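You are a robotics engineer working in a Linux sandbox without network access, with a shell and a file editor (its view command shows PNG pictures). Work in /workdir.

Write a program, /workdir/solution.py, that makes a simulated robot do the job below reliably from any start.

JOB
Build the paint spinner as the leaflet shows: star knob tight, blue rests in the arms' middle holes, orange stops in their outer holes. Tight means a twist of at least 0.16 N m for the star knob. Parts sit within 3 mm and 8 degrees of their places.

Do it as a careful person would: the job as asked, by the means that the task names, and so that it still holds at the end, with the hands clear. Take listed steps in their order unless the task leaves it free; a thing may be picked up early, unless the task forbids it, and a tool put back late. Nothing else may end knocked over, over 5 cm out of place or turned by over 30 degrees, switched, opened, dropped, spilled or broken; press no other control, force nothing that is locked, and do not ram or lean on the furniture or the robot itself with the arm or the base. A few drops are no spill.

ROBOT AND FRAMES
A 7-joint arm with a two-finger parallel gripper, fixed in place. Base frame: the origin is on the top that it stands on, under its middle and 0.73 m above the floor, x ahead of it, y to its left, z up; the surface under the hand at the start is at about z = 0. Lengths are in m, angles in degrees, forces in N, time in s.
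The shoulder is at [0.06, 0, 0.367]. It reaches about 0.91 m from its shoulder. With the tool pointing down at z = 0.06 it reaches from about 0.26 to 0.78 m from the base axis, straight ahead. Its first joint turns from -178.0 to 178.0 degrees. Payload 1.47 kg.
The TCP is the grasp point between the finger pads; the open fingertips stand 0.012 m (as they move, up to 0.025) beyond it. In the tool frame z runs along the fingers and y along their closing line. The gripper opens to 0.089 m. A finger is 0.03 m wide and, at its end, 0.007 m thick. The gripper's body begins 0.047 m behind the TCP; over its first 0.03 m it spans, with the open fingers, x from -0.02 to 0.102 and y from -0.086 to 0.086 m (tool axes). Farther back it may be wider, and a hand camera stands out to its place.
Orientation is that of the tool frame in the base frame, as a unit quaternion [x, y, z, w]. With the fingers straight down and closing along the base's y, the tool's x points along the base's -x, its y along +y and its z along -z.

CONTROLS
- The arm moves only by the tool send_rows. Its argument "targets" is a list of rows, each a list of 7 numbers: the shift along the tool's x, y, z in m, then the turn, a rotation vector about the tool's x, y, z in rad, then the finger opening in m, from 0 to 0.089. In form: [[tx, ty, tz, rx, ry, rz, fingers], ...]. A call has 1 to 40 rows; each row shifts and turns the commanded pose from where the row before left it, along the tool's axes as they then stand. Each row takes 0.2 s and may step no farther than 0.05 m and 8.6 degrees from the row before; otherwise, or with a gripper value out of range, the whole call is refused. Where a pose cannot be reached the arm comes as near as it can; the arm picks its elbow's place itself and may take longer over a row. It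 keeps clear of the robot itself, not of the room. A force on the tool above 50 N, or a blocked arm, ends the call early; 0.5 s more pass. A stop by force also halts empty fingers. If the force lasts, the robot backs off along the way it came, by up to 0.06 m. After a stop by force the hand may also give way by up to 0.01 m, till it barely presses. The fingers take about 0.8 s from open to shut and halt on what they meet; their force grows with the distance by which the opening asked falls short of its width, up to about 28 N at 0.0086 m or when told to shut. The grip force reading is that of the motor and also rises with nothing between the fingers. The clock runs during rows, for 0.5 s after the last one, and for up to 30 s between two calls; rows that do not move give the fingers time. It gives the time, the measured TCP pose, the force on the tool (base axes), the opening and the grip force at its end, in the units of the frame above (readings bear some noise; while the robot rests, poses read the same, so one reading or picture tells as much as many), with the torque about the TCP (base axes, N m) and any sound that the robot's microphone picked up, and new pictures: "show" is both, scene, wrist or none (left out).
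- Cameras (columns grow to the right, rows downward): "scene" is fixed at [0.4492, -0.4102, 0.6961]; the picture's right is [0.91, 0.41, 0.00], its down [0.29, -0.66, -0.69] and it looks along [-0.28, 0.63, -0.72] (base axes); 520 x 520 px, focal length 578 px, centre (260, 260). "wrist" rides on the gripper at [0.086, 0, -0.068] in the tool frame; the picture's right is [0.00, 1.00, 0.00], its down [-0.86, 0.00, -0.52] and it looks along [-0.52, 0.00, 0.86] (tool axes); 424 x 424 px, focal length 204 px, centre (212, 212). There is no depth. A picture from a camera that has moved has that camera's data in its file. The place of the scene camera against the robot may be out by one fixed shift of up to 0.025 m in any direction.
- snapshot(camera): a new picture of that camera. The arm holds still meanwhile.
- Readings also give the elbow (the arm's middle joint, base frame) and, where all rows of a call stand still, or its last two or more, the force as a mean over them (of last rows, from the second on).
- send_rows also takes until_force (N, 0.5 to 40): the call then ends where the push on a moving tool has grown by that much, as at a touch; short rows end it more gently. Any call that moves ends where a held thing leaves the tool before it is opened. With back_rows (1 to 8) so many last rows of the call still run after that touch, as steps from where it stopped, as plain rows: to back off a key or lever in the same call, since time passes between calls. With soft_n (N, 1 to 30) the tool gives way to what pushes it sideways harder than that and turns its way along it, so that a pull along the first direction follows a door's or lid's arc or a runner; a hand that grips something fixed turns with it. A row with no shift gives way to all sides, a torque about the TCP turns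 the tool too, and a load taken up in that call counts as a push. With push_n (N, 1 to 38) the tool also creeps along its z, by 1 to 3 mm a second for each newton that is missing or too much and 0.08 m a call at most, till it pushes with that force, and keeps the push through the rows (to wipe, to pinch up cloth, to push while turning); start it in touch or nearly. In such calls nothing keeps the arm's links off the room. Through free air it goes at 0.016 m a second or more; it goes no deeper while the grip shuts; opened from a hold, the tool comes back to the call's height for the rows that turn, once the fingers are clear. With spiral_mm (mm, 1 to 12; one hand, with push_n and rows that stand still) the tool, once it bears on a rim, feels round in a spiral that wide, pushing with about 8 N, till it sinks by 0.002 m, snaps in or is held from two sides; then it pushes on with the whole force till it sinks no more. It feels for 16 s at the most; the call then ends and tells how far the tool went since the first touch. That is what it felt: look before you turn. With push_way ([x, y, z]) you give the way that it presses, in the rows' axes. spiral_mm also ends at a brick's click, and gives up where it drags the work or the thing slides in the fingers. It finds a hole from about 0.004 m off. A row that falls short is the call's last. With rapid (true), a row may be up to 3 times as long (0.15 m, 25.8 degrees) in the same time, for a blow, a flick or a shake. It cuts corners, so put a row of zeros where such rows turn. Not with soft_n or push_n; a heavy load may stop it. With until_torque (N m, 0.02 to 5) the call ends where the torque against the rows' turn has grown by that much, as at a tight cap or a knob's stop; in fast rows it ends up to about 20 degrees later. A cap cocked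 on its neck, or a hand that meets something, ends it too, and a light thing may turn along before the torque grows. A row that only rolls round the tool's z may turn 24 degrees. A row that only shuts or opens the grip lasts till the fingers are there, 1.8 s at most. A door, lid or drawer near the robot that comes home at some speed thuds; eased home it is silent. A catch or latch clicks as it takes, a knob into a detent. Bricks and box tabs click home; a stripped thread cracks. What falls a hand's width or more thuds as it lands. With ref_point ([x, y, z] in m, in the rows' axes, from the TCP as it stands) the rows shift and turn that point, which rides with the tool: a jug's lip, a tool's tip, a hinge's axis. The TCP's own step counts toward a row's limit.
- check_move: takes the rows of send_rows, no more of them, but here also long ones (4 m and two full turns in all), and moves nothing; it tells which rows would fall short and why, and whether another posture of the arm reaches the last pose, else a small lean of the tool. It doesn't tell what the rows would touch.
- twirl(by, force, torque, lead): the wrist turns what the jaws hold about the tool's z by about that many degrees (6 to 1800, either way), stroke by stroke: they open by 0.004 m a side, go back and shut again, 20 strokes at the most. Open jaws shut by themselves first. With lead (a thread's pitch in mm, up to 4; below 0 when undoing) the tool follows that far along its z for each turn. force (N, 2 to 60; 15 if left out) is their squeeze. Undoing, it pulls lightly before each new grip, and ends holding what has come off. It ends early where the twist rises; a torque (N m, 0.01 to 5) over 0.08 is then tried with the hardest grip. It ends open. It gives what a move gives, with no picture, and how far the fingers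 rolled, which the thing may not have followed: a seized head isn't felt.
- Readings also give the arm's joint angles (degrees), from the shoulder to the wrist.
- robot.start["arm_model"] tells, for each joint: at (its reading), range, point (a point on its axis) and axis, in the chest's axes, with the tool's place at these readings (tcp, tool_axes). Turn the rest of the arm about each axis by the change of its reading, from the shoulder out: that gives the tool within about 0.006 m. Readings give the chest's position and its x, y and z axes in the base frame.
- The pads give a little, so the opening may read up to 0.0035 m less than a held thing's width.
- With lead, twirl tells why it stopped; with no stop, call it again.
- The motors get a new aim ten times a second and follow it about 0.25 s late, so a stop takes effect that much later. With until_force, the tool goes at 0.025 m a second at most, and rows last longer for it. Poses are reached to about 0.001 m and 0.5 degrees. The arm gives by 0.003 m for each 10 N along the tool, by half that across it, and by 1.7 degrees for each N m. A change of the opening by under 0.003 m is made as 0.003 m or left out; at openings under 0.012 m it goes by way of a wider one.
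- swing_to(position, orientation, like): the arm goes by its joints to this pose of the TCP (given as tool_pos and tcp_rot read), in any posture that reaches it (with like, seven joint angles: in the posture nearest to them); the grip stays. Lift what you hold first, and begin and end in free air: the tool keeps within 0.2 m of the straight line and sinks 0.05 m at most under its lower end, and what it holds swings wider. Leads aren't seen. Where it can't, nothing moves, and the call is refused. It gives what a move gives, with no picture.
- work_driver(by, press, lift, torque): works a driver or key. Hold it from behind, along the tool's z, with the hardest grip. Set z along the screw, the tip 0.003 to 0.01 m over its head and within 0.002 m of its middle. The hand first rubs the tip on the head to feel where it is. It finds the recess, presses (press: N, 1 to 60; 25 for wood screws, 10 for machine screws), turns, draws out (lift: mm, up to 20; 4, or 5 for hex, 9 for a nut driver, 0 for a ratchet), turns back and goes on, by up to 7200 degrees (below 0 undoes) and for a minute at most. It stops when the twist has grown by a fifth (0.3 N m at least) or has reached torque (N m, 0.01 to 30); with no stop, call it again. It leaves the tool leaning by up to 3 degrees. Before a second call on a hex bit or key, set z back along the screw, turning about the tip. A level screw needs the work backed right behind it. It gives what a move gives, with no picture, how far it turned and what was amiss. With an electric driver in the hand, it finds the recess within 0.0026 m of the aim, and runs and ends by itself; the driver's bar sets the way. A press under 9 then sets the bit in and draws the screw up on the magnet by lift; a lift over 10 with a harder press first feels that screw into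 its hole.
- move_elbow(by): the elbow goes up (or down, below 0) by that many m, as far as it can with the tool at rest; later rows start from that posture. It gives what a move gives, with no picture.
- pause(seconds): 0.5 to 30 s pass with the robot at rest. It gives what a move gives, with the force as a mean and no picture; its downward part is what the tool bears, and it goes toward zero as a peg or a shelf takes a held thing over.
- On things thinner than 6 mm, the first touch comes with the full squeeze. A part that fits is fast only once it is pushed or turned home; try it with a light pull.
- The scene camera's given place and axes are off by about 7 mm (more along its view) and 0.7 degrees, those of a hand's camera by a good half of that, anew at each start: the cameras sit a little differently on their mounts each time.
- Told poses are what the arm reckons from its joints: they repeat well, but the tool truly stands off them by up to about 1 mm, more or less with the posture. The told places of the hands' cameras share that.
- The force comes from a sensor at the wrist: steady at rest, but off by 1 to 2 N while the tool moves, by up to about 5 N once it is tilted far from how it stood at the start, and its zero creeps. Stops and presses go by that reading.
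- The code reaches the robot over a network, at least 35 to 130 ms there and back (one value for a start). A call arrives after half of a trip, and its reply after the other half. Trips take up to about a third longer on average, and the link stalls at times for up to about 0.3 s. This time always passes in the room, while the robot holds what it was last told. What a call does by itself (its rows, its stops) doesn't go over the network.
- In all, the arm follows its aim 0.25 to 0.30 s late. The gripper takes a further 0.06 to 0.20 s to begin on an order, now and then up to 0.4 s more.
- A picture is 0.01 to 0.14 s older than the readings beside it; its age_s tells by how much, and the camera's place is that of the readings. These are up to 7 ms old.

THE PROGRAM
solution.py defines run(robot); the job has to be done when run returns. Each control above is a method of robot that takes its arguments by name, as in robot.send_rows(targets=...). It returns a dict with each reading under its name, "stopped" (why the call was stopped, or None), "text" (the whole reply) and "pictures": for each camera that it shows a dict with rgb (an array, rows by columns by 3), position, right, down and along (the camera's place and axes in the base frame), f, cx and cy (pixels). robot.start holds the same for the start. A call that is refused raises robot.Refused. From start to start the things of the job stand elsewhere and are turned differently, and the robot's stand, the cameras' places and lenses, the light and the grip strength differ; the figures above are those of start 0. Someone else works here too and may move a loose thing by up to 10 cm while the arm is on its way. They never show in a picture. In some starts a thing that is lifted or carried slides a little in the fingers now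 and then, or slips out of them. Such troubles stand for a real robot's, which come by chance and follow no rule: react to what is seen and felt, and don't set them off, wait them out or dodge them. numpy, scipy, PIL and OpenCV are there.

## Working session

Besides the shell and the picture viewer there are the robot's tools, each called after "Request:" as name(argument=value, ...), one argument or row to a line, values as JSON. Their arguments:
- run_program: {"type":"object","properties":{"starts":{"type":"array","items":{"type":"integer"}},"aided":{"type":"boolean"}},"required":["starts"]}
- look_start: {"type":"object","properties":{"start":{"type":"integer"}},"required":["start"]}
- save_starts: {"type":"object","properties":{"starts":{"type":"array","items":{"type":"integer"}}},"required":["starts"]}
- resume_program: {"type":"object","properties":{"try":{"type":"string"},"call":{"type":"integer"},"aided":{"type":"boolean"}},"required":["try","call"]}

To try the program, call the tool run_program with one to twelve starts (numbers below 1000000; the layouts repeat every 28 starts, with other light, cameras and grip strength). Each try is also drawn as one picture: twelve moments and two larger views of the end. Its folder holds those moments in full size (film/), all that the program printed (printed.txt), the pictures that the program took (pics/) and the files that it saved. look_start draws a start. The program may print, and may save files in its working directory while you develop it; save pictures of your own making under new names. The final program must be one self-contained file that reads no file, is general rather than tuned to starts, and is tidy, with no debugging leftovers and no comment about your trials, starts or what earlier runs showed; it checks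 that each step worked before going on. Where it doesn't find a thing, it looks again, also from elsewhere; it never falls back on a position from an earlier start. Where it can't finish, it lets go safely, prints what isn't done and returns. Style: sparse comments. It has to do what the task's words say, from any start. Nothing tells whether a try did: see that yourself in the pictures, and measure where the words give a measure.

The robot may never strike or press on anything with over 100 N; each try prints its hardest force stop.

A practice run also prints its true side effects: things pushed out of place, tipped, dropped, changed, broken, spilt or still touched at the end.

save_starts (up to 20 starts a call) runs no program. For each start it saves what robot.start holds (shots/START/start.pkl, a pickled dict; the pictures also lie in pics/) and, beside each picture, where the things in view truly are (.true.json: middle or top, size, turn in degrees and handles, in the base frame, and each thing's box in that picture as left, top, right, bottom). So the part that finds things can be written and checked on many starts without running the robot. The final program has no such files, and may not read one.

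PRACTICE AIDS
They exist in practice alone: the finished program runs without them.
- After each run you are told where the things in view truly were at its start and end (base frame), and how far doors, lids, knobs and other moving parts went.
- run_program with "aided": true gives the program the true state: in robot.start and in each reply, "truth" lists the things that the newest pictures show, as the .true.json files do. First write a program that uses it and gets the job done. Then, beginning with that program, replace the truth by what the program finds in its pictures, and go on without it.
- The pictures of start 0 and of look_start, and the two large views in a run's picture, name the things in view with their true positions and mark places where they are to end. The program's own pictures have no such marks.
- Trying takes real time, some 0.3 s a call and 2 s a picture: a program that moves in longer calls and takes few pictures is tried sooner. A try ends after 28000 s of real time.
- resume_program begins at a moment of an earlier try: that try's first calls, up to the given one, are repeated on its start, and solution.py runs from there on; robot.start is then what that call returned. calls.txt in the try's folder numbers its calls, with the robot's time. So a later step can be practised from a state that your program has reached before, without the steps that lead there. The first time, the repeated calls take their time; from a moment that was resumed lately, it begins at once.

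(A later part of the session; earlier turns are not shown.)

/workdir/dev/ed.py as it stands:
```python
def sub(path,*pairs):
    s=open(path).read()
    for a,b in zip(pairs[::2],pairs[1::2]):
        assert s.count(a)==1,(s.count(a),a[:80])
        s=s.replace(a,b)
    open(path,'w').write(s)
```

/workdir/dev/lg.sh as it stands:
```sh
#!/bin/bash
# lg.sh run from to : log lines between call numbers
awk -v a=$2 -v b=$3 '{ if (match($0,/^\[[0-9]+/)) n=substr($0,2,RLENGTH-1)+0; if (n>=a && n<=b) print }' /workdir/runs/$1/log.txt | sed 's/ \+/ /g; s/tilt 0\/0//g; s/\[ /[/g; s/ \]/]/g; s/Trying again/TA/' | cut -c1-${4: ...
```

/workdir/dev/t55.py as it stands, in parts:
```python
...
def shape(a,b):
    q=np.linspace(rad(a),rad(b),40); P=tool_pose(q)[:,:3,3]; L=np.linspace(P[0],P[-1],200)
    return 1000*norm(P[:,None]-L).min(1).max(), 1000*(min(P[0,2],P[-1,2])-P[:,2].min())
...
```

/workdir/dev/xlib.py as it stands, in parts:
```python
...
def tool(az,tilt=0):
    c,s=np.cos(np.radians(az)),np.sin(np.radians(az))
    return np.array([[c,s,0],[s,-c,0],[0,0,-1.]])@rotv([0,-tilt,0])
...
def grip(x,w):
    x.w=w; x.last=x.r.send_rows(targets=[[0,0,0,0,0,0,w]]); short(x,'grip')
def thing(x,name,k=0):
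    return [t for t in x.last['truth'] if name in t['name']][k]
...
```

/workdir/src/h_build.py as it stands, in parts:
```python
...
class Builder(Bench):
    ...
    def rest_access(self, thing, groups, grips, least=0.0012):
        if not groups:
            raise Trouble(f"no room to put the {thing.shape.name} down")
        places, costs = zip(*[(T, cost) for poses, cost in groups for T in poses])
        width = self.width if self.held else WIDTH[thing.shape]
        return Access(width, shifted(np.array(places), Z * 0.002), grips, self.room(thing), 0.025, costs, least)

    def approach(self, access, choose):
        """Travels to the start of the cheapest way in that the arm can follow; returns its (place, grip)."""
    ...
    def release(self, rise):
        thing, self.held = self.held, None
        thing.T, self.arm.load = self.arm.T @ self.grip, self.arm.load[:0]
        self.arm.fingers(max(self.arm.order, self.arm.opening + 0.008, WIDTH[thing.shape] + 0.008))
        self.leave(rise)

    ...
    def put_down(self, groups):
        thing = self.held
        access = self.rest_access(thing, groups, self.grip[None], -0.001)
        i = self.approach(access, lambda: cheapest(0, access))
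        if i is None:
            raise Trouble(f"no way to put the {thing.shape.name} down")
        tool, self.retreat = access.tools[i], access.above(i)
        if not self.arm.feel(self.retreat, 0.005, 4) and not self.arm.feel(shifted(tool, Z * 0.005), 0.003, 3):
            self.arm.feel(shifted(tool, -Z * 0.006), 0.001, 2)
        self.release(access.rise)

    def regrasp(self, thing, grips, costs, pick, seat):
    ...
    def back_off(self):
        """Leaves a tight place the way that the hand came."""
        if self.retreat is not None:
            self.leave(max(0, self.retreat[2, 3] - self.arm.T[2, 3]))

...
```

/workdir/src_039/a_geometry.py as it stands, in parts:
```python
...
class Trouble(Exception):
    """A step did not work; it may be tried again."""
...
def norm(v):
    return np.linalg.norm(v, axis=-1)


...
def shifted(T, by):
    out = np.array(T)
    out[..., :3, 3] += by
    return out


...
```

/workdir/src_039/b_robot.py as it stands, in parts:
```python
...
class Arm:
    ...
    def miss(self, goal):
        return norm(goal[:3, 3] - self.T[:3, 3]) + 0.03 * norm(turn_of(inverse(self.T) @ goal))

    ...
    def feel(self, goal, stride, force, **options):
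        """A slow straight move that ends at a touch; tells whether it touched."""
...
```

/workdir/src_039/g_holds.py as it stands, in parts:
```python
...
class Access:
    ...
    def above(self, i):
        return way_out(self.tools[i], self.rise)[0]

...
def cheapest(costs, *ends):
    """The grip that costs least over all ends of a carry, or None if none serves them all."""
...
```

```bash
cd /workdir && cat src/g_holds.py | sed -n 100,179p; cat src/b_robot.py | sed -n 120,266p
```

```text
def way_out(tools, rise):
    """The hand leaves a place straight up by the rise, and then up and back; from under things, only back."""
    lifted = shifted(tools, Z * rise)
    return lifted, shifted(lifted, 0.04 * unit(Z * (rise > LOW_RISE) - tools[..., :3, 2]))


class Access:
    """The cost of having the hand on a thing, for each of its places and each grip."""

    def __init__(self, width, places, grips, solids, rise, costs=0.0, least=0.0012, steep=0.2):
        self.width, self.places, self.rise, self.least = width, places, rise, least
        self.solids = STAND + [TABLE] + solids
        self.tools = places[:, None] @ inverse(grips)
        down, aslant = -self.tools[..., 2, 2], np.abs(self.tools[..., 2, 1])
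        self.cost = np.reshape(costs, (-1, 1)) + 3 * (1 - down) + 2 * aslant
        self.cost[(down <= steep) | (aslant >= 0.6)] = np.inf
        self.checked = np.zeros(len(grips), bool)
        self.opening, self.q = np.full(self.cost.shape, width + 0.007), np.zeros(self.cost.shape + (7,))

    def gaps(self, tools, spheres):
        return clearance(carry_balls(tools, spheres), self.solids, 0.02)

    def check(self, batch):
        """Adds, for some of the grips, what the room and the arm's reach make them cost."""
        self.checked[batch] = True
        narrow, wide = self.width + 0.007, self.width + 0.014
        shut, ajar, spread, body = finger_balls(self.width), finger_balls(narrow), finger_balls(wide), hand_balls(wide)
        whole_hand = np.r_[spread, body]

        def live():
            place, grip = np.nonzero(np.isfinite(self.cost[:, batch]))
            return place, batch[grip]

        for spheres, share, least, ample in ((np.r_[shut, ajar], 0, self.least, 0.003),
                                             (body, 0, 0.005, 0.02),
                                             (np.r_[ajar, body], 0.4, self.least, 0.004),
                                             (whole_hand, 1, self.least, 0.005)):
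            i = live()
            gap = self.gaps(shifted(self.tools[i], share * self.rise * Z), spheres)
            self.cost[i] += np.where(gap < least, np.inf, 2 * ramp(gap, ample, least) ** 2)
        i = live()
        if not len(i[0]):
            return
        tools = self.tools[i]
        gap = np.minimum(self.gaps(tools, spread), self.gaps(shifted(tools, 0.4 * self.rise * Z), spread))
        roomy = gap > np.minimum(0.002, self.gaps(tools, ajar) - 0.0003)
        self.opening[i] = np.where(roomy, wide, narrow)
        lifted, away = way_out(tools, self.rise)
        q, fine = postures(tools)
        cost = strain(q) + 1.5 * ~roomy
        fine &= clearance(link_balls(q), self.solids) > 0.008
        for T in (lifted, away):
            q, reached = postures(T, q)
            fine &= reached
        fine &= (self.gaps(away, whole_hand) > 0.006) & (clearance(link_balls(q), self.solids) > 0.008)
        self.cost[i] += np.where(fine, cost + strain(q), np.inf)
        self.q[i] = q

    def above(self, i):
        return way_out(self.tools[i], self.rise)[0]

    def best(self, grip):
        return self.cost[:, grip].argmin(), grip


def cheapest(costs, *ends):
    """The grip that costs least over all ends of a carry, or None if none serves them all."""
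    def totals():
        return costs + sum(end.cost.min(0) + ~end.checked for end in ends)

    while np.isfinite(totals().min()):
        unchecked = ~np.all([end.checked for end in ends], 0)
        order = np.argsort(totals())
        if not unchecked[order[0]]:
            return order[0]
        batch = order[unchecked[order]][:16]
        for end in ends:
            end.check(batch[np.isfinite(totals()[batch]) & ~end.checked[batch]])
    return None

# ---------------------------------------------------------------- moving

class Arm:
    """Moves the robot; `room` is a function that lists the solids to keep clear of."""

    def __init__(self, robot, room):
        self.robot, self.room = robot, room
        self.order = OPEN
        self.load = np.zeros((0, 4))
        self.note(robot.start)

    def note(self, reply):
        self.reply = reply
        self.T = pose(reply["tool_pos"], Rotation.from_quat(reply["tcp_rot"]).as_rotvec())
        self.q = rad(reply["joint angles"])
        self.opening = reply["width"]
        return reply

    def rows_to(self, goal, start=None, stride=0.045):
        start = self.T if start is None else start
        shift, turn = goal[:3, 3] - start[:3, 3], turn_of(inverse(start) @ goal)
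        count = int(max(1, np.ceil(norm(shift) / stride), np.ceil(norm(turn) / rad(8))))
        return [[*((start @ pose(turn=turn * i / count))[:3, :3].T @ shift / count).tolist(),
                 *(turn / count).tolist(), self.order] for i in range(count)]

    def send(self, rows, **options):
        return self.note(self.robot.send_rows(targets=rows, **options))

    def line(self, goal, stride=0.045, **options):
        """A straight move; returns why it stopped early, or None."""
        return self.send(self.rows_to(goal, stride=stride)[:40], **options)["stopped"]

    def miss(self, goal):
        return norm(goal[:3, 3] - self.T[:3, 3]) + 0.03 * norm(turn_of(inverse(self.T) @ goal))

    def rows_through(self, goals):
        return [row for start, goal in zip([self.T, *goals], goals) for row in self.rows_to(goal, start)][:40]

    def can_follow(self, goals):
        return "would fall short" not in self.robot.check_move(targets=self.rows_through(goals))["text"]

    def fingers(self, opening):
        self.order = float(np.clip(opening, 0, OPEN))
        self.send([[0, 0, 0, 0, 0, 0, self.order]])

    def gaps(self, q, opening=None, load=None, solids=None):
        """Least gap of arm, hand and load to the room, for each posture."""
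        opening = self.opening if opening is None else opening
        solids = STAND + [TABLE] + (self.room() if solids is None else solids)
        hand = np.concatenate([finger_balls(opening), hand_balls(opening), self.load if load is None else load])
        return np.minimum(clearance(carry_balls(tool_pose(q), hand), solids), clearance(link_balls(q), solids))

    def free_way(self, a, b, margin):
        count = int(np.abs(b - a).max() / rad(2.5)) + 2
        gaps = self.gaps(np.linspace(a, b, count))
        ramp = np.linspace(0, 0.003 * count, count)
        return np.all(gaps >= np.minimum(margin, np.minimum(gaps[0] + ramp, gaps[-1] + ramp[::-1])) - 0.002)

    def route(self, goal, margin, refused=()):
        """The shortest chain of clear joint moves to the goal that has no leg like a refused one."""
        nodes = [self.q, goal]
        for q in (self.q, goal):
            T = tool_pose(q[None])[0]
            inward = unit((SHOULDER - T[:3, 3]) * (1, 1, 0))
            ways = np.array([Z * 0.05, Z * 0.12, Z * 0.22, Z * 0.12 + inward * 0.1, -T[:3, 2] * 0.08])
            above, reached = postures(shifted(np.tile(T, (len(ways), 1, 1)), ways), q)
            nodes += list(above[reached]) + [np.r_[q[0], rad([-18, 0, 125, 0, 74]), q[6]]]
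        queue, done = [(0.0, [0])], set()
        while queue:
            cost, path = heapq.heappop(queue)
            if path[-1] in done or (len(path) > 1 and not self.free_way(nodes[path[-2]], nodes[path[-1]], margin)):
                continue
            if path[-1] == 1:
                return [nodes[i] for i in path[1:]]
            done.add(path[-1])
            for i in set(range(len(nodes))) - done:
                leg = np.array([nodes[path[-1]], nodes[i]])
                if all(norm(leg - other).sum() > 0.4 * norm(other[1] - other[0]) for other in refused):
                    heapq.heappush(queue, (cost + 0.5 + norm(leg[1] - leg[0]), path + [i]))
        return None

    def swing(self, goal):
        """One joint move; tells whether the robot took it."""
        for q in np.linspace(self.q, goal, int(abs(goal - self.q)[0] / rad(100)) + 2)[1:]:
            T = tool_pose(q[None])[0]
            try:
                self.note(self.robot.swing_to(position=T[:3, 3].tolist(), like=np.degrees(q).tolist(),
                                              orientation=Rotation.from_matrix(T[:3, :3]).as_quat().tolist()))
            except self.robot.Refused:
                return False
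            if self.reply["stopped"] or self.miss(T) > 0.01:
                raise Moved(f"the arm stopped on its way: {self.reply['stopped']}")
        return True

    def trace(self, goal):
        """Takes the tool along a joint move's way by rows; tells whether it arrived."""
        way = tool_pose(np.linspace(self.q, goal, int(np.abs(goal - self.q).sum() / rad(8)) + 2)[1:])
        for stretch in np.split(way, np.arange(13, len(way), 13)):
            if not self.can_follow(stretch):
                return False
            if self.send(self.rows_through(stretch))["stopped"]:
                raise Moved(f"the arm stopped on its way: {self.reply['stopped']}")
        return self.miss(way[-1]) < 0.01

    def travel(self, goal):
        """Goes to a posture through free air; tells whether there was a way."""
        refused = []
        while len(refused) < 4 and (route := self.route(goal, 0.025, refused) or self.route(goal, 0.012, refused)):
            barred = next((q for q in route if not self.swing(q)), None)
            if barred is None:
                return True
            refused.append(np.array([self.q, barred]))
            if self.trace(barred) and barred is goal:
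                return True
        return False

    def go(self, goal, stride=0.03):
        """A short straight move through free air that must arrive."""
        for _ in range(2):
            stopped = self.line(goal, stride)
            if stopped:
                raise Trouble(f"the arm stopped on its way: {stopped}")
            if self.miss(goal) < 0.008:
                return
        raise Trouble("the arm fell short")

    def settle(self, goal, within):
        for _ in range(4):
            if norm(goal[:3, 3] - self.T[:3, 3]) > within:
                self.go(goal)

    def twirl(self, by, **options):
        """Starts with the last joint off its middle, so that the strokes keep away from its ends."""
        self.line(self.T @ spin(Z, np.sign(by) * rad(45) - self.q[6]))
        reply = self.note(self.robot.twirl(by=by, lead=np.sign(by) * 1.25, **options))
        self.order = min(self.opening, OPEN)
        return reply["stopped"] or ""

    def feel(self, goal, stride, force, **options):
        """A slow straight move that ends at a touch; tells whether it touched."""
        for _ in range(int(norm(goal[:3, 3] - self.T[:3, 3]) / (36 * stride))):
            part = shifted(self.T, unit(goal[:3, 3] - self.T[:3, 3]) * 36 * stride)
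            if self.line(part, stride, until_force=force, **options):
                return True
        return bool(self.line(goal, stride, until_force=force, **options))
```

```bash
cd /workdir && python3 - <<'E'
exec(open('dev/ed.py').read())
sub('src/h_build.py','''        thing = self.held
        access = self.rest_access(thing, groups, self.grip[None], -0.001)
        i = self.approach(access, lambda: cheapest(0, access))
        if i is None:
            raise Trouble(f"no way to put the {thing.shape.name} down")
        tool, self.retreat = access.tools[i], access.above(i)
        if not self.arm.feel(self.retreat, 0.005, 4) and not self.arm.feel(shifted(tool, Z * 0.005), 0.003, 3):
            self.arm.feel(shifted(tool, -Z * 0.006), 0.001, 2)
        self.release(access.rise)
''','''        """Sets the held thing down; where it meets something too high up, another place is tried."""
        access = self.rest_access(self.held, groups, self.grip[None], -0.001)
        for tries_left in (2, 1, 0):
            i = self.approach(access, lambda: cheapest(0, access))
            if i is None:
                raise Trouble(f"no way to put the {self.held.shape.name} down")
            tool, self.retreat = access.tools[i], access.above(i)
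            if not self.arm.feel(self.retreat, 0.005, 4) and not self.arm.feel(shifted(tool, Z * 0.005), 0.003, 3):
                self.arm.feel(shifted(tool, -Z * 0.006), 0.001, 2)
            access.cost[norm(access.tools[..., :3, 3] - tool[:3, 3]) < 0.03] = np.inf
            if self.arm.miss(tool) < 0.02 or not tries_left or cheapest(0, access) is None:
                break
            self.back_off()
        self.release(access.rise)
''')
E
dev/mk.sh "STOP_AT=1500"; awk 'length>120' src/*.py | wc -l; cat dev/verdict.py | head -40
```

```text
0
import sys,re,glob
# judge the end poses pasted in a file (one run_program reply)
```

Request:
run_program(
  starts=[60,70,71,72,73,74,75,76,77,78],
  aided=true,
)

```text
start 60: the program ran to its end; ended at 971 s after 566 calls; force stops 0; side effects: none; picture: runs/041_start60/film.png
truly, at the start (base frame, m): spinner foot middle [0.226, 0.184, 0.043], turned -45.0 degrees; thrust bearing middle [0.045, 0.26, 0.013], turned -45.0 degrees; spinner hub middle [0.129, 0.335, 0.024], turned 7.0 degrees; spinner arm middle [0.019, 0.412, 0.015], turned 45.0 degrees; spinner arm middle [0.059, 0.373, 0.015], turned 45.0 degrees; blue canvas rest middle [0.339, -0.098, 0.017], turned 175.0 degrees; blue canvas rest middle [0.387, -0.05, 0.017], turned 50.0 degrees; blue canvas rest middle [0.462, 0.029, 0.012], turned -126.0 degrees; blue canvas rest middle [0.397, 0.086, 0.027], turned -45.0 degrees; orange canvas stop middle [0.331, -0.051, 0.034], turned -45.0 degrees; orange canvas stop middle [0.365, -0.017, 0.034], turned -45.0 degrees; orange canvas stop middle [0.399, 0.017, 0.034], turned -45.0 degrees; orange canvas stop middle [0.417, 0.117, 0.024], turned -60.0 degrees; star knob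 middle [0.195, 0.399, 0.02], turned -170.0 degrees; peg board middle [0.364, 0.018, 0.011], turned -45.0 degrees; red tea towel middle [0.56, -0.097, 0.019], its own corners [[0.561, -0.046, 0.001], [0.475, -0.085, 0.024], [0.479, -0.14, 0.003], [0.655, -0.185, 0.001]], 33% lying open
truly, at the end (base frame, m): spinner foot middle [0.252, 0.21, 0.043], turned -46.0 degrees; spinner hub middle [0.253, 0.21, 0.052], turned -30.0 degrees; spinner arm middle [0.253, 0.21, 0.065], turned 60.0 degrees; spinner arm middle [0.253, 0.21, 0.065], turned -30.0 degrees; blue canvas rest middle [0.293, 0.279, 0.077], turned -79.0 degrees; blue canvas rest middle [0.183, 0.25, 0.077], turned -109.0 degrees; blue canvas rest middle [0.322, 0.171, 0.077], turned -1.0 degrees; blue canvas rest middle [0.213, 0.141, 0.077], turned -64.0 degrees; orange canvas stop middle [0.307, 0.306, 0.084], turned 13.0 degrees; orange canvas stop middle [0.348, 0.156, 0.084], turned -70.0 degrees; orange canvas stop middle [0.157, 0.264, 0.084], turned 100.0 degrees; orange canvas stop middle [0.198, 0.116, 0.084], turned -14.0 degrees; star knob middle [0.252, 0.21, 0.085], turned 171.0 degrees; spinner leaflet middle [0.46, 0.377, 0.133], turned -46.0 degrees; spinner parts board middle [0.067, 0.364, 0.004], turned -45.0 degrees; peg board middle [0.364, 0.018, 0.011], turned -45.0 degrees
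Trying again: the fingers met something on their way to the bearing
Trying again: the bearing is not where it was
The paint spinner is built.
END calls 566 pictures 115

start 70: the program ran to its end; ended at 1200 s after 708 calls; force stops 0; side effects: none; picture: runs/041_start70/film.png
truly, at the start (base frame, m): spinner foot middle [0.226, 0.184, 0.043], turned -45.0 degrees; thrust bearing middle [0.181, 0.445, 0.011], turned 157.0 degrees; spinner hub middle [0.07, 0.334, 0.024], turned -44.0 degrees; spinner arm middle [-0.011, 0.427, 0.015], turned 46.0 degrees; spinner arm middle [0.029, 0.388, 0.015], turned 46.0 degrees; blue canvas rest middle [0.243, -0.023, 0.017], turned -94.0 degrees; blue canvas rest middle [0.33, 0.018, 0.027], turned -45.0 degrees; blue canvas rest middle [0.445, 0.004, 0.017], turned -78.0 degrees; blue canvas rest middle [0.397, 0.086, 0.027], turned -45.0 degrees; orange canvas stop middle [0.331, -0.051, 0.034], turned -45.0 degrees; orange canvas stop middle [0.365, -0.017, 0.034], turned -45.0 degrees; orange canvas stop middle [0.399, 0.017, 0.034], turned -45.0 degrees; orange canvas stop middle [0.455, 0.091, 0.01], turned -48.0 degrees; star knob middle [0.134, 0.398, 0.02], turned -44.0 degrees; red tea towel middle [0.56, -0.097, 0.019], its own corners [[0.561, -0.046, 0.001], [0.475, -0.085, 0.024], [0.479, -0.14, 0.003], [0.655, -0.185, 0.001]], 33% lying open; peg board middle [0.364, 0.018, 0.011], turned -45.0 degrees
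truly, at the end (base frame, m): spinner foot middle [0.257, 0.215, 0.043], turned -45.0 degrees; spinner hub middle [0.257, 0.215, 0.052], turned -121.0 degrees; spinner arm middle [0.257, 0.215, 0.065], turned -31.0 degrees; spinner arm middle [0.258, 0.216, 0.065], turned 59.0 degrees; blue canvas rest middle [0.216, 0.147, 0.077], turned -61.0 degrees; blue canvas rest middle [0.325, 0.174, 0.077], turned -67.0 degrees; blue canvas rest middle [0.299, 0.283, 0.077], turned -19.0 degrees; blue canvas rest middle [0.189, 0.257, 0.077], turned 126.0 degrees; orange canvas stop middle [0.315, 0.309, 0.084], turned 9.0 degrees; orange canvas stop middle [0.163, 0.272, 0.084], turned 104.0 degrees; orange canvas stop middle [0.201, 0.122, 0.084], turned 15.0 degrees; orange canvas stop middle [0.351, 0.158, 0.084], turned 88.0 degrees; star knob middle [0.257, 0.215, 0.085], turned -68.0 degrees; spinner leaflet middle [0.477, 0.33, 0.133], turned -55.0 degrees; spinner parts board middle [0.038, 0.38, 0.004], turned -44.0 degrees; peg board middle [0.364, 0.018, 0.011], turned -45.0 degrees
Trying again: the blue rest does not go in
The paint spinner is built.
END calls 708 pictures 121

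start 71: the program ran to its end; ended at 835 s after 498 calls; force stops 0; side effects: none; picture: runs/041_start71/film.png
truly, at the start (base frame, m): spinner foot middle [0.226, 0.184, 0.043], turned -45.0 degrees; thrust bearing middle [0.149, 0.379, 0.013], turned -55.0 degrees; spinner hub middle [0.089, 0.329, 0.024], turned -49.0 degrees; spinner arm middle [0.015, 0.427, 0.015], turned 41.0 degrees; spinner arm middle [0.052, 0.385, 0.015], turned 41.0 degrees; blue canvas rest middle [0.356, -0.076, 0.017], turned 33.0 degrees; blue canvas rest middle [0.403, -0.033, 0.017], turned 47.0 degrees; blue canvas rest middle [0.367, 0.065, 0.027], turned -41.0 degrees; blue canvas rest middle [0.432, 0.121, 0.012], turned -66.0 degrees; orange canvas stop middle [0.342, -0.04, 0.034], turned -41.0 degrees; orange canvas stop middle [0.373, -0.004, 0.034], turned -41.0 degrees; orange canvas stop middle [0.405, 0.032, 0.034], turned -41.0 degrees; orange canvas stop middle [0.437, 0.068, 0.034], turned -41.0 degrees; star knob middle [0.201, 0.423, 0.02], turned -153.0 degrees; spinner leaflet middle [0.493, 0.341, 0.133], turned -49.0 degrees; peg board middle [0.37, 0.03, 0.011], turned -41.0 degrees
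truly, at the end (base frame, m): spinner foot middle [0.258, 0.215, 0.043], turned -46.0 degrees; spinner hub middle [0.258, 0.216, 0.052], turned -120.0 degrees; spinner arm middle [0.258, 0.216, 0.065], turned 59.0 degrees; spinner arm middle [0.258, 0.216, 0.065], turned -30.0 degrees; blue canvas rest middle [0.327, 0.176, 0.077], turned 58.0 degrees; blue canvas rest middle [0.299, 0.284, 0.077], turned 158.0 degrees; blue canvas rest middle [0.19, 0.256, 0.077], turned 109.0 degrees; blue canvas rest middle [0.218, 0.147, 0.077], turned 80.0 degrees; orange canvas stop middle [0.314, 0.311, 0.084], turned 22.0 degrees; orange canvas stop middle [0.353, 0.16, 0.084], turned -70.0 degrees; orange canvas stop middle [0.163, 0.271, 0.084], turned 97.0 degrees; orange canvas stop middle [0.203, 0.121, 0.084], turned 6.0 degrees; star knob middle [0.258, 0.215, 0.085], turned -174.0 degrees; peg board middle [0.37, 0.031, 0.011], turned -41.0 degrees; spinner leaflet middle [0.493, 0.341, 0.133], turned -49.0 degrees; red tea towel middle [0.56, -0.097, 0.019], its own corners [[0.561, -0.046, 0.001], [0.475, -0.085, 0.024], [0.479, -0.14, 0.003], [0.655, -0.185, 0.001]], 33% lying open
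The paint spinner is built.
END calls 498 pictures 96

start 72: the program ran to its end; ended at 934 s after 552 calls; force stops 0; side effects: none; picture: runs/041_start72/film.png
truly, at the start (base frame, m): spinner foot middle [0.33, 0.29, 0.043], turned 0.0 degrees; thrust bearing middle [0.125, 0.445, 0.013], turned -93.0 degrees; spinner hub middle [0.19, 0.33, 0.022], turned -147.0 degrees; spinner arm middle [0.018, 0.324, 0.015], turned 87.0 degrees; spinner arm middle [0.074, 0.321, 0.015], turned 87.0 degrees; blue canvas rest middle [0.611, 0.189, 0.017], turned -15.0 degrees; blue canvas rest middle [0.52, 0.246, 0.027], turned 0.0 degrees; blue canvas rest middle [0.52, 0.294, 0.027], turned 0.0 degrees; blue canvas rest middle [0.48, 0.36, 0.017], turned 52.0 degrees; orange canvas stop middle [0.57, 0.198, 0.034], turned 0.0 degrees; orange canvas stop middle [0.57, 0.246, 0.034], turned 0.0 degrees; orange canvas stop middle [0.57, 0.294, 0.034], turned 0.0 degrees; orange canvas stop middle [0.57, 0.342, 0.034], turned 0.0 degrees; star knob middle [0.246, 0.421, 0.012], turned 176.0 degrees; peg board middle [0.545, 0.27, 0.011], turned 0.0 degrees; spinner leaflet middle [0.427, 0.599, 0.133], turned 2.0 degrees
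truly, at the end (base frame, m): spinner foot middle [0.33, 0.29, 0.043], turned 0.0 degrees; spinner hub middle [0.33, 0.29, 0.052], turned -91.0 degrees; spinner arm middle [0.33, 0.29, 0.065], turned 88.0 degrees; spinner arm middle [0.33, 0.29, 0.065], turned -1.0 degrees; blue canvas rest middle [0.332, 0.37, 0.077], turned 73.0 degrees; blue canvas rest middle [0.41, 0.288, 0.077], turned -28.0 degrees; blue canvas rest middle [0.328, 0.21, 0.077], turned 52.0 degrees; blue canvas rest middle [0.251, 0.291, 0.077], turned 39.0 degrees; orange canvas stop middle [0.333, 0.4, 0.084], turned 41.0 degrees; orange canvas stop middle [0.327, 0.18, 0.084], turned 31.0 degrees; orange canvas stop middle [0.22, 0.292, 0.084], turned -40.0 degrees; orange canvas stop middle [0.44, 0.288, 0.084], turned -42.0 degrees; star knob middle [0.33, 0.29, 0.085], turned -148.0 degrees; peg board middle [0.545, 0.27, 0.011], turned 0.0 degrees; spinner parts board middle [0.086, 0.32, 0.004], turned -3.0 degrees; spinner leaflet middle [0.427, 0.599, 0.133], turned 2.0 degrees
The paint spinner is built.
END calls 552 pictures 103

start 73: the program ran to its end; ended at 822 s after 510 calls; force stops 0; side effects: none; picture: runs/041_start73/film.png
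truly, at the start (base frame, m): spinner foot middle [0.226, 0.184, 0.043], turned -45.0 degrees; spinner hub middle [0.112, 0.286, 0.024], turned 132.0 degrees; spinner arm middle [0.069, 0.49, 0.015], turned 33.0 degrees; spinner arm middle [0.04, 0.364, 0.015], turned 45.0 degrees; blue canvas rest middle [0.288, -0.064, 0.017], turned 49.0 degrees; blue canvas rest middle [0.33, 0.025, 0.027], turned -49.0 degrees; blue canvas rest middle [0.367, 0.057, 0.027], turned -49.0 degrees; blue canvas rest middle [0.403, 0.088, 0.027], turned -49.0 degrees; orange canvas stop middle [0.327, -0.044, 0.034], turned -49.0 degrees; orange canvas stop middle [0.363, -0.013, 0.034], turned -49.0 degrees; orange canvas stop middle [0.399, 0.019, 0.034], turned -49.0 degrees; orange canvas stop middle [0.383, 0.126, 0.024], turned -1.0 degrees; star knob middle [0.16, 0.338, 0.02], turned 14.0 degrees; spinner leaflet middle [0.483, 0.36, 0.133], turned -42.0 degrees; spinner parts board middle [0.049, 0.355, 0.004], turned -45.0 degrees
truly, at the end (base frame, m): spinner foot middle [0.247, 0.221, 0.043], turned -45.0 degrees; spinner hub middle [0.247, 0.221, 0.052], turned 65.0 degrees; spinner arm middle [0.247, 0.221, 0.065], turned 155.0 degrees; spinner arm middle [0.247, 0.221, 0.065], turned 65.0 degrees; blue canvas rest middle [0.28, 0.294, 0.077], turned 94.0 degrees; blue canvas rest middle [0.319, 0.187, 0.077], turned -62.0 degrees; blue canvas rest middle [0.214, 0.149, 0.077], turned 41.0 degrees; blue canvas rest middle [0.175, 0.254, 0.077], turned -52.0 degrees; orange canvas stop middle [0.293, 0.321, 0.084], turned 26.0 degrees; orange canvas stop middle [0.347, 0.175, 0.084], turned -74.0 degrees; orange canvas stop middle [0.147, 0.268, 0.084], turned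 96.0 degrees; orange canvas stop middle [0.202, 0.121, 0.084], turned 79.0 degrees; star knob middle [0.247, 0.221, 0.085], turned -15.0 degrees; spinner parts board middle [0.049, 0.355, 0.004], turned -45.0 degrees; spinner leaflet middle [0.483, 0.36, 0.133], turned -42.0 degrees; peg board middle [0.365, 0.022, 0.011], turned -49.0 degrees
The paint spinner is built.
END calls 510 pictures 94

start 74: the program ran to its end; ended at 834 s after 474 calls; force stops 0; side effects: none; picture: runs/041_start74/film.png
truly, at the start (base frame, m): spinner foot middle [0.226, 0.184, 0.043], turned -45.0 degrees; spinner hub middle [0.098, 0.323, 0.024], turned 144.0 degrees; spinner arm middle [0.016, 0.414, 0.015], turned 41.0 degrees; spinner arm middle [0.052, 0.372, 0.015], turned 41.0 degrees; blue canvas rest middle [0.285, 0.005, 0.027], turned -54.0 degrees; blue canvas rest middle [0.323, 0.033, 0.027], turned -54.0 degrees; blue canvas rest middle [0.362, 0.061, 0.027], turned -54.0 degrees; blue canvas rest middle [0.52, 0.122, 0.011], turned -43.0 degrees; orange canvas stop middle [0.314, -0.036, 0.034], turned -54.0 degrees; orange canvas stop middle [0.353, -0.007, 0.034], turned -54.0 degrees; orange canvas stop middle [0.392, 0.021, 0.034], turned -54.0 degrees; orange canvas stop middle [0.43, 0.049, 0.034], turned -54.0 degrees; star knob middle [0.216, 0.387, 0.02], turned -116.0 degrees; spinner leaflet middle [0.473, 0.354, 0.133], turned -41.0 degrees; spinner parts board middle [0.06, 0.363, 0.004], turned -49.0 degrees; peg board middle [0.357, 0.027, 0.011], turned -54.0 degrees
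truly, at the end (base frame, m): spinner foot middle [0.257, 0.215, 0.043], turned -46.0 degrees; spinner hub middle [0.257, 0.215, 0.052], turned 148.0 degrees; spinner arm middle [0.257, 0.216, 0.065], turned 59.0 degrees; spinner arm middle [0.257, 0.216, 0.065], turned -32.0 degrees; blue canvas rest middle [0.298, 0.284, 0.077], turned 23.0 degrees; blue canvas rest middle [0.325, 0.174, 0.077], turned -65.0 degrees; blue canvas rest middle [0.188, 0.258, 0.077], turned 110.0 degrees; blue canvas rest middle [0.216, 0.147, 0.077], turned -102.0 degrees; orange canvas stop middle [0.314, 0.31, 0.084], turned 18.0 degrees; orange canvas stop middle [0.35, 0.159, 0.084], turned -83.0 degrees; orange canvas stop middle [0.2, 0.122, 0.084], turned 1.0 degrees; orange canvas stop middle [0.163, 0.273, 0.084], turned 91.0 degrees; star knob middle [0.257, 0.215, 0.085], turned -145.0 degrees; spinner leaflet middle [0.473, 0.354, 0.133], turned -41.0 degrees; peg board middle [0.357, 0.027, 0.011], turned -54.0 degrees; spinner parts board middle [0.06, 0.363, 0.004], turned -49.0 degrees
The paint spinner is built.
END calls 474 pictures 98

start 75: the program ran to its end; ended at 888 s after 510 calls; force stops 0; side effects: none; picture: runs/041_start75/film.png
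truly, at the start (base frame, m): spinner foot middle [0.226, 0.184, 0.043], turned -45.0 degrees; thrust bearing middle [0.043, 0.251, 0.013], turned -41.0 degrees; spinner hub middle [0.16, 0.363, 0.024], turned -21.0 degrees; spinner arm middle [0.007, 0.402, 0.015], turned 49.0 degrees; spinner arm middle [0.049, 0.365, 0.015], turned 49.0 degrees; blue canvas rest middle [0.285, 0.008, 0.027], turned -53.0 degrees; blue canvas rest middle [0.323, 0.037, 0.027], turned -53.0 degrees; blue canvas rest middle [0.361, 0.066, 0.027], turned -53.0 degrees; blue canvas rest middle [0.399, 0.096, 0.027], turned -53.0 degrees; orange canvas stop middle [0.315, -0.032, 0.034], turned -53.0 degrees; orange canvas stop middle [0.353, -0.002, 0.034], turned -53.0 degrees; orange canvas stop middle [0.391, 0.027, 0.034], turned -53.0 degrees; orange canvas stop middle [0.429, 0.056, 0.034], turned -53.0 degrees; star knob middle [0.228, 0.41, 0.015], turned 130.0 degrees; spinner leaflet middle [0.494, 0.312, 0.133], turned -50.0 degrees; peg board middle [0.357, 0.032, 0.011], turned -53.0 degrees
truly, at the end (base frame, m): spinner foot middle [0.257, 0.215, 0.043], turned -45.0 degrees; spinner hub middle [0.257, 0.215, 0.052], turned -29.0 degrees; spinner arm middle [0.257, 0.215, 0.065], turned 61.0 degrees; spinner arm middle [0.257, 0.215, 0.065], turned -29.0 degrees; blue canvas rest middle [0.295, 0.285, 0.077], turned 36.0 degrees; blue canvas rest middle [0.326, 0.177, 0.077], turned -59.0 degrees; blue canvas rest middle [0.219, 0.145, 0.077], turned 30.0 degrees; blue canvas rest middle [0.187, 0.253, 0.077], turned 109.0 degrees; orange canvas stop middle [0.309, 0.311, 0.084], turned 18.0 degrees; orange canvas stop middle [0.353, 0.163, 0.084], turned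 -81.0 degrees; orange canvas stop middle [0.205, 0.118, 0.084], turned 11.0 degrees; orange canvas stop middle [0.16, 0.268, 0.084], turned 87.0 degrees; star knob middle [0.257, 0.215, 0.085], turned 1.0 degrees; spinner leaflet middle [0.494, 0.312, 0.133], turned -50.0 degrees; peg board middle [0.357, 0.031, 0.011], turned -52.0 degrees; spinner parts board middle [0.058, 0.357, 0.004], turned -41.0 degrees
The paint spinner is built.
END calls 510 pictures 100

start 76: the program ran to its end; ended at 1136 s after 642 calls; force stops 0; side effects: none; picture: runs/041_start76/film.png
truly, at the start (base frame, m): spinner foot middle [0.29, -0.43, 0.043], turned -90.0 degrees; thrust bearing middle [0.192, -0.221, 0.013], turned -91.0 degrees; spinner hub middle [0.289, -0.224, 0.024], turned 163.0 degrees; spinner arm middle [0.284, -0.096, 0.015], turned -1.0 degrees; spinner arm middle [0.283, -0.152, 0.015], turned -1.0 degrees; blue canvas rest middle [0.175, -0.581, 0.011], turned -162.0 degrees; blue canvas rest middle [0.246, -0.62, 0.027], turned -90.0 degrees; blue canvas rest middle [0.304, -0.713, 0.017], turned 112.0 degrees; blue canvas rest middle [0.378, -0.702, 0.017], turned -66.0 degrees; orange canvas stop middle [0.198, -0.67, 0.034], turned -90.0 degrees; orange canvas stop middle [0.246, -0.67, 0.034], turned -90.0 degrees; orange canvas stop middle [0.294, -0.67, 0.034], turned -90.0 degrees; orange canvas stop middle [0.378, -0.659, 0.024], turned -157.0 degrees; star knob middle [0.377, -0.299, 0.012], turned -108.0 degrees; spinner parts board middle [0.283, -0.164, 0.004], turned -91.0 degrees; spinner leaflet middle [0.576, -0.431, 0.133], turned -98.0 degrees
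truly, at the end (base frame, m): spinner foot middle [0.29, -0.43, 0.043], turned -90.0 degrees; spinner hub middle [0.29, -0.43, 0.052], turned 178.0 degrees; spinner arm middle [0.29, -0.43, 0.065], turned -93.0 degrees; spinner arm middle [0.29, -0.43, 0.065], turned -2.0 degrees; blue canvas rest middle [0.287, -0.51, 0.077], turned 76.0 degrees; blue canvas rest middle [0.294, -0.35, 0.077], turned -113.0 degrees; blue canvas rest middle [0.37, -0.433, 0.077], turned -58.0 degrees; blue canvas rest middle [0.211, -0.427, 0.077], turned 7.0 degrees; orange canvas stop middle [0.286, -0.54, 0.084], turned -136.0 degrees; orange canvas stop middle [0.295, -0.32, 0.084], turned -159.0 degrees; orange canvas stop middle [0.18, -0.426, 0.084], turned -52.0 degrees; orange canvas stop middle [0.4, -0.435, 0.084], turned -53.0 degrees; star knob middle [0.29, -0.43, 0.085], turned -133.0 degrees; peg board middle [0.27, -0.645, 0.011], turned -90.0 degrees; spinner parts board middle [0.283, -0.164, 0.004], turned -91.0 degrees; spinner leaflet middle [0.576, -0.431, 0.133], turned -98.0 degrees
Trying again: no way to take the blue rest
Trying again: no loose blue rest is to be seen
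Trying again: the blue rest is not where it was
The paint spinner is built.
END calls 642 pictures 138

start 77: the program ran to its end; ended at 988 s after 586 calls; force stops 0; side effects: none; picture: runs/041_start77/film.png
truly, at the start (base frame, m): spinner foot middle [0.226, 0.184, 0.043], turned -45.0 degrees; thrust bearing middle [0.038, 0.245, 0.013], turned -39.0 degrees; spinner hub middle [0.087, 0.309, 0.024], turned -39.0 degrees; spinner arm middle [0.008, 0.417, 0.015], turned 50.0 degrees; spinner arm middle [0.041, 0.359, 0.015], turned 51.0 degrees; blue canvas rest middle [0.299, -0.02, 0.027], turned -43.0 degrees; blue canvas rest middle [0.332, 0.015, 0.027], turned -43.0 degrees; blue canvas rest middle [0.365, 0.05, 0.027], turned -43.0 degrees; blue canvas rest middle [0.469, 0.026, 0.017], turned -92.0 degrees; orange canvas stop middle [0.335, -0.055, 0.034], turned -43.0 degrees; orange canvas stop middle [0.368, -0.02, 0.034], turned -43.0 degrees; orange canvas stop middle [0.401, 0.015, 0.034], turned -43.0 degrees; orange canvas stop middle [0.434, 0.05, 0.034], turned -43.0 degrees; star knob middle [0.164, 0.429, 0.02], turned 173.0 degrees; spinner leaflet middle [0.441, 0.353, 0.133], turned -44.0 degrees; spinner parts board middle [0.05, 0.352, 0.004], turned -39.0 degrees
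truly, at the end (base frame, m): spinner foot middle [0.248, 0.222, 0.043], turned -46.0 degrees; spinner hub middle [0.248, 0.222, 0.052], turned -114.0 degrees; spinner arm middle [0.248, 0.222, 0.065], turned 66.0 degrees; spinner arm middle [0.248, 0.221, 0.065], turned -24.0 degrees; blue canvas rest middle [0.321, 0.189, 0.077], turned -61.0 degrees; blue canvas rest middle [0.215, 0.149, 0.077], turned 39.0 degrees; blue canvas rest middle [0.176, 0.254, 0.077], turned 121.0 degrees; blue canvas rest middle [0.28, 0.295, 0.077], turned -156.0 degrees; orange canvas stop middle [0.349, 0.177, 0.084], turned -69.0 degrees; orange canvas stop middle [0.293, 0.323, 0.084], turned 46.0 degrees; orange canvas stop middle [0.148, 0.266, 0.084], turned 112.0 degrees; orange canvas stop middle [0.204, 0.122, 0.084], turned 12.0 degrees; star knob middle [0.248, 0.222, 0.085], turned 139.0 degrees; peg board middle [0.366, 0.015, 0.011], turned -43.0 degrees; spinner parts board middle [0.05, 0.352, 0.004], turned -39.0 degrees; spinner leaflet middle [0.441, 0.353, 0.133], turned -44.0 degrees
Trying again: the blue rest does not go in
The paint spinner is built.
END calls 586 pictures 106

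start 78: the program ran to its end; ended at 860 s after 524 calls; force stops 0; side effects: none; picture: runs/041_start78/film.png
truly, at the start (base frame, m): spinner foot middle [0.226, 0.184, 0.043], turned -45.0 degrees; spinner hub middle [0.098, 0.307, 0.024], turned -21.0 degrees; spinner arm middle [-0.001, 0.403, 0.015], turned 42.0 degrees; spinner arm middle [0.037, 0.361, 0.015], turned 42.0 degrees; blue canvas rest middle [0.252, 0.0, 0.017], turned 43.0 degrees; blue canvas rest middle [0.395, -0.046, 0.017], turned 145.0 degrees; blue canvas rest middle [0.363, 0.052, 0.027], turned -45.0 degrees; blue canvas rest middle [0.403, 0.143, 0.017], turned -46.0 degrees; orange canvas stop middle [0.304, -0.086, 0.01], turned -57.0 degrees; orange canvas stop middle [0.365, -0.017, 0.034], turned -45.0 degrees; orange canvas stop middle [0.399, 0.017, 0.034], turned -45.0 degrees; orange canvas stop middle [0.433, 0.051, 0.034], turned -45.0 degrees; star knob middle [0.183, 0.369, 0.02], turned -51.0 degrees; spinner leaflet middle [0.349, 0.449, 0.133], turned -42.0 degrees; spinner parts board middle [0.045, 0.352, 0.004], turned -48.0 degrees
truly, at the end (base frame, m): spinner foot middle [0.247, 0.221, 0.043], turned -45.0 degrees; spinner hub middle [0.247, 0.221, 0.052], turned -25.0 degrees; spinner arm middle [0.248, 0.221, 0.065], turned 66.0 degrees; spinner arm middle [0.247, 0.221, 0.065], turned -25.0 degrees; blue canvas rest middle [0.215, 0.149, 0.077], turned 90.0 degrees; blue canvas rest middle [0.281, 0.294, 0.077], turned -95.0 degrees; blue canvas rest middle [0.32, 0.188, 0.077], turned -62.0 degrees; blue canvas rest middle [0.175, 0.255, 0.077], turned -71.0 degrees; orange canvas stop middle [0.347, 0.175, 0.084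], turned -51.0 degrees; orange canvas stop middle [0.293, 0.321, 0.084], turned 24.0 degrees; orange canvas stop middle [0.148, 0.268, 0.084], turned 109.0 degrees; orange canvas stop middle [0.203, 0.121, 0.084], turned 4.0 degrees; star knob middle [0.247, 0.221, 0.085], turned -69.0 degrees; spinner leaflet middle [0.349, 0.449, 0.133], turned -42.0 degrees; spinner parts board middle [0.045, 0.352, 0.004], turned -48.0 degrees; peg board middle [0.364, 0.018, 0.011], turned -45.0 degrees
The paint spinner is built.
END calls 524 pictures 97
```

```bash
cd /workdir && for s in 60 70 76 77; do echo "== $s"; grep -n ">>> Trying" runs/041_start$s/log.txt | cut -c1-80 | tr '\n' ';'; echo; done; dev/lg.sh 041_start60 0 100 150; grep -h camera runs/041_start*/log.txt | cut -c1-70 | tr '\n' ';'
```

```text
== 60
13:>>> Trying again: the fingers met something on their way to the bearing;15:>>> Trying again: the bearing is not where it was;
== 70
129:>>> Trying again: the blue rest does not go in;
== 76
82:>>> Trying again: no way to take the blue rest;84:>>> Trying again: no way to take the blue rest;86:>>> Trying again: no way to take the blue rest;88:>>> Trying again: no way to take the blue rest;90:>>> Trying again: no way to take the blue rest;92:>>> Trying again: no way to take the blue rest;94:>>> Trying again: no way to take the blue rest;109:>>> Trying again: no loose blue rest is to be seen;119:>>> Trying again: the blue rest is not where it was;
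== 77
101:>>> Trying again: the blue rest does not go in;
[22 49s] identify arm 3 0.49 err [0.4 -0.7 0.]  yaw -0.2 true [19. 412. 15.]
[28 60s] identify arm 3 0.64 err [0.6 -1. -0.2] tilt 180/180 yaw -0.2 true [59. 373. 15.]
[32 68s] identify foot 2 0.46 err [1.2 -1.2 0.4]  true [226. 184. 43.]
[32 68s] camera [-2.3 -1.9 13.5] [0.3 0.2 -0.]
[32 68s] stock {} leaflet 5 cloths 6
[36 84s] spinner 2 True err [0.1 -0.4 -0.1] 
[40 90s] confirm err [0.1 -0.1 0.4]  true [226. 184. 43.]
[45 99s] grasp foot tool az 135 lean -0 side 0 grip [-0.5 0. 72.2] pitch -0.1 w 0.012
[50 111s] slid [27.2 27.2 0.] 0 err [27.1 26.5 0.4]  true [226. 184. 43.]
[54 116s] spinner 2 True err [-0.1 -0.1 0.2] 
[59 122s] identify bearing 2 0.70 err [-0.7 -0.4 -0.5]  true [45. 260. 13.]
[63 125s] confirm err [-0.4 -1.2 0.1]  true [45. 260. 13.]
>>> TA: the fingers met something on their way to the bearing
[73 139s] identify bearing 2 0.01 err [-31.2 -27.4 1.4] tilt 65/0 true [87. 288. 13.]
>>> TA: the bearing is not where it was
[87 154s] spinner 6 True err [-0.3 0.5 0.2] 
[92 164s] spinner 2 True err [-0.1 0. 0.1] 
[96 172s] spinner 4 True err [0.1 -0.1 0.3] 
[96 172s] inspected 0 0
[96 172s] stock {} leaflet 5 cloths 7
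[32 68s] camera [-2.3 -1.9 13.5] [ 0.3  0.2 -0. ];[32 85s] camera [-4.3  1.3 -1.2] [ 0.1  0.6 -0.3];[34 70s] camera [-0.5 -0.6  4.4] [ 0.1  0.1 -0.1];[32 62s] camera [1.6 0.8 3.8] [-0.1 -0.6  0.1];[32 58s] camera [-3.3 -1.4 -6.4] [-0.   0.4 -0. ];[34 68s] camera [ 2.4 -0.1 -9.4] [ 0.1  0.4 -0. ];[33 67s] camera [ 3.7 -2.7 -8. ] [-0.2 -0.4 -0. ];[32 76s] camera [3.4 1.9 2. ] [-0.4 -0.2  0.2];[32 67s] camera [-0.3 -1.8  0.9] [0.  0.2 0.1];[32 64s] camera [0.3 1.6 7.5] [-0.1 -0.2  0.5];
```

```bash
cd /workdir && for s in 70 77; do echo "== $s"; L=$(grep -n ">>> Trying" runs/041_start$s/log.txt | head -1 | cut -d: -f1); sed -n "$((L-22)),$((L+3))p" runs/041_start$s/log.txt | grep -v spinner | sed 's/ \+/ /g; s/tilt 0\/0//g; s/\[ /[/g; s/ \]/]/g' | cut -c1-160; done
```

```text
== 70
[422 822s] MOUNTED blue rest
[426 828s] identify blue rest 2 0.66 err [-0.2 -0.6 1.4]  true [397. 86. 27.]
[430 833s] confirm err [0. -0.5 1.1]  true [397. 86. 27.]
[434 839s] grasp blue rest tool az 10 lean -0 side 0 grip [-0.1 -0. 40.2] pitch 0.0 w 0.0219
[441 848s] in hand 0.60 err [0.6 -1.5 1.] tilt 1/0 tool az 149 lean 0 side -0 grip [-0.8 0.2 40.8] pitch 0.6 w 0.0219
[447 856s] lower False 5.9 [-0.6, 1.2, -0.1] [0. 0. 0.]
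[453 862s] in hand 0.64 err [0.7 -0.7 0.5] tilt 1/1 tool az 148 lean 1 side -1 grip [-1.1 0.2 41.2] pitch 0.4 w 0.0219
[459 870s] lower False 5.5 [-0.5, 1.4, 0.2] [0. 0. 0.]
[465 875s] in hand 0.62 err [1.2 -1.9 -0.4] tilt 1/1 tool az 149 lean 1 side -1 grip [-1.3 0.4 41.5] pitch 0.1 w 0.0219
[469 881s] lower False 8.2 [-1.5, 1.5, 0.4] [1.5 -0.9 0.]
[475 887s] in hand 0.62 err [1.4 -1.6 -0.4] tilt 0/2 tool az 149 lean 0 side -2 grip [-1.4 0.4 41.7] pitch -0.1 w 0.0219
[481 895s] lower False 8.3 [-0.4, 0.8, 1.0] [-1.5 0.9 -0.]
[487 901s] in hand 0.62 err [1.3 -1.2 -0.7] tilt 0/2 tool az 149 lean -0 side -2 grip [-1.5 0.4 41.7] pitch -0.1 w 0.0219
[493 909s] lower False 7.8 [-0.3, 1.1, 1.5] [0.9 1.5 0.]
[499 914s] in hand 0.65 err [1. -1.8 -0.1] tilt 0/2 tool az 149 lean -0 side -1 grip [-1.5 0.3 41.8] pitch -0.3 w 0.0219
[505 922s] lower False 9.7 [-1.3, 1.4, 1.6] [-0.9 -1.5 0.]
>>> Trying again: the blue rest does not go in
[516 940s] put down tool az 75 lean -0 side -2 grip [-1.5 0.3 41.8] pitch -0.3 w 0.0297
[520 944s] identify blue rest 2 0.70 err [1. -1. 1.4]  true [94. 416. 25.]
[524 948s] confirm err [0.7 -1.2 1.7]  true [94. 416. 25.]
== 77
[292 609s] MOUNTED blue rest
[296 614s] identify blue rest 2 0.57 err [-0.4 -0.2 0.6]  true [332. 15. 27.]
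[300 619s] confirm err [-0.3 -0.2 0.5]  true [332. 15. 27.]
[305 626s] grasp blue rest tool az -8 lean 0 side 0 grip [-0.1 -0. 39.4] pitch 0.0 w 0.022
[312 635s] in hand 0.64 err [-0.4 0.8 -0.4] tilt 1/1 tool az -24 lean -0 side -0 grip [-0.9 -0.3 39.9] pitch 0.6 w 0.0217
[318 643s] lower False 8.7 [-0.5, -0.1, 0.5] [-0. 0. 0.]
[324 648s] in hand 0.60 err [-0.4 0.3 -0.1] tilt 0/1 tool az -24 lean 1 side -0 grip [-1.1 -0.3 40.1] pitch 0.5 w 0.0217
[327 654s] lower False 7.4 [0.0, 0.0, 0.0] [-0. 0. 0.]
[333 660s] in hand 0.62 err [-1. 0.3 -0.1] tilt 0/1 tool az -24 lean 1 side 0 grip [-1.2 -0.3 40.2] pitch 0.5 w 0.0217
[339 668s] lower False 6.8 [0.3, -0.3, -0.3] [-1.6 0.7 0.]
[345 674s] in hand 0.62 err [-0.5 1. -0.9]  tool az -24 lean 0 side 0 grip [-1.2 -0.3 40.3] pitch 0.3 w 0.0217
[351 682s] lower False 9.3 [-0.1, -0.1, 0.3] [1.6 -0.7 0.]
[357 688s] in hand 0.61 err [-1.2 0.3 -0.4]  tool az -24 lean 0 side 0 grip [-1.3 -0.3 40.4] pitch 0.2 w 0.0217
[363 696s] lower False 8.3 [0.1, -0.4, 1.1] [-0.7 -1.6 0.]
[369 702s] in hand 0.65 err [-1.3 0.6 -0.7]  tool az -24 lean 0 side -0 grip [-1.3 -0.3 40.5] pitch 0.2 w 0.0217
[375 710s] lower False 7.1 [-0.4, 0.1, 0.0] [0.7 1.6 0.]
>>> Trying again: the blue rest does not go in
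[386 728s] put down tool az 81 lean 0 side 0 grip [-1.3 -0.3 40.5] pitch 0.2 w 0.0296
[391 736s] identify blue rest 2 0.70 err [-0.6 -0.4 0.7]  true [365. 50. 27.]
[395 741s] confirm err [-0.4 -0.1 0.5]  true [365. 50. 27.]
```

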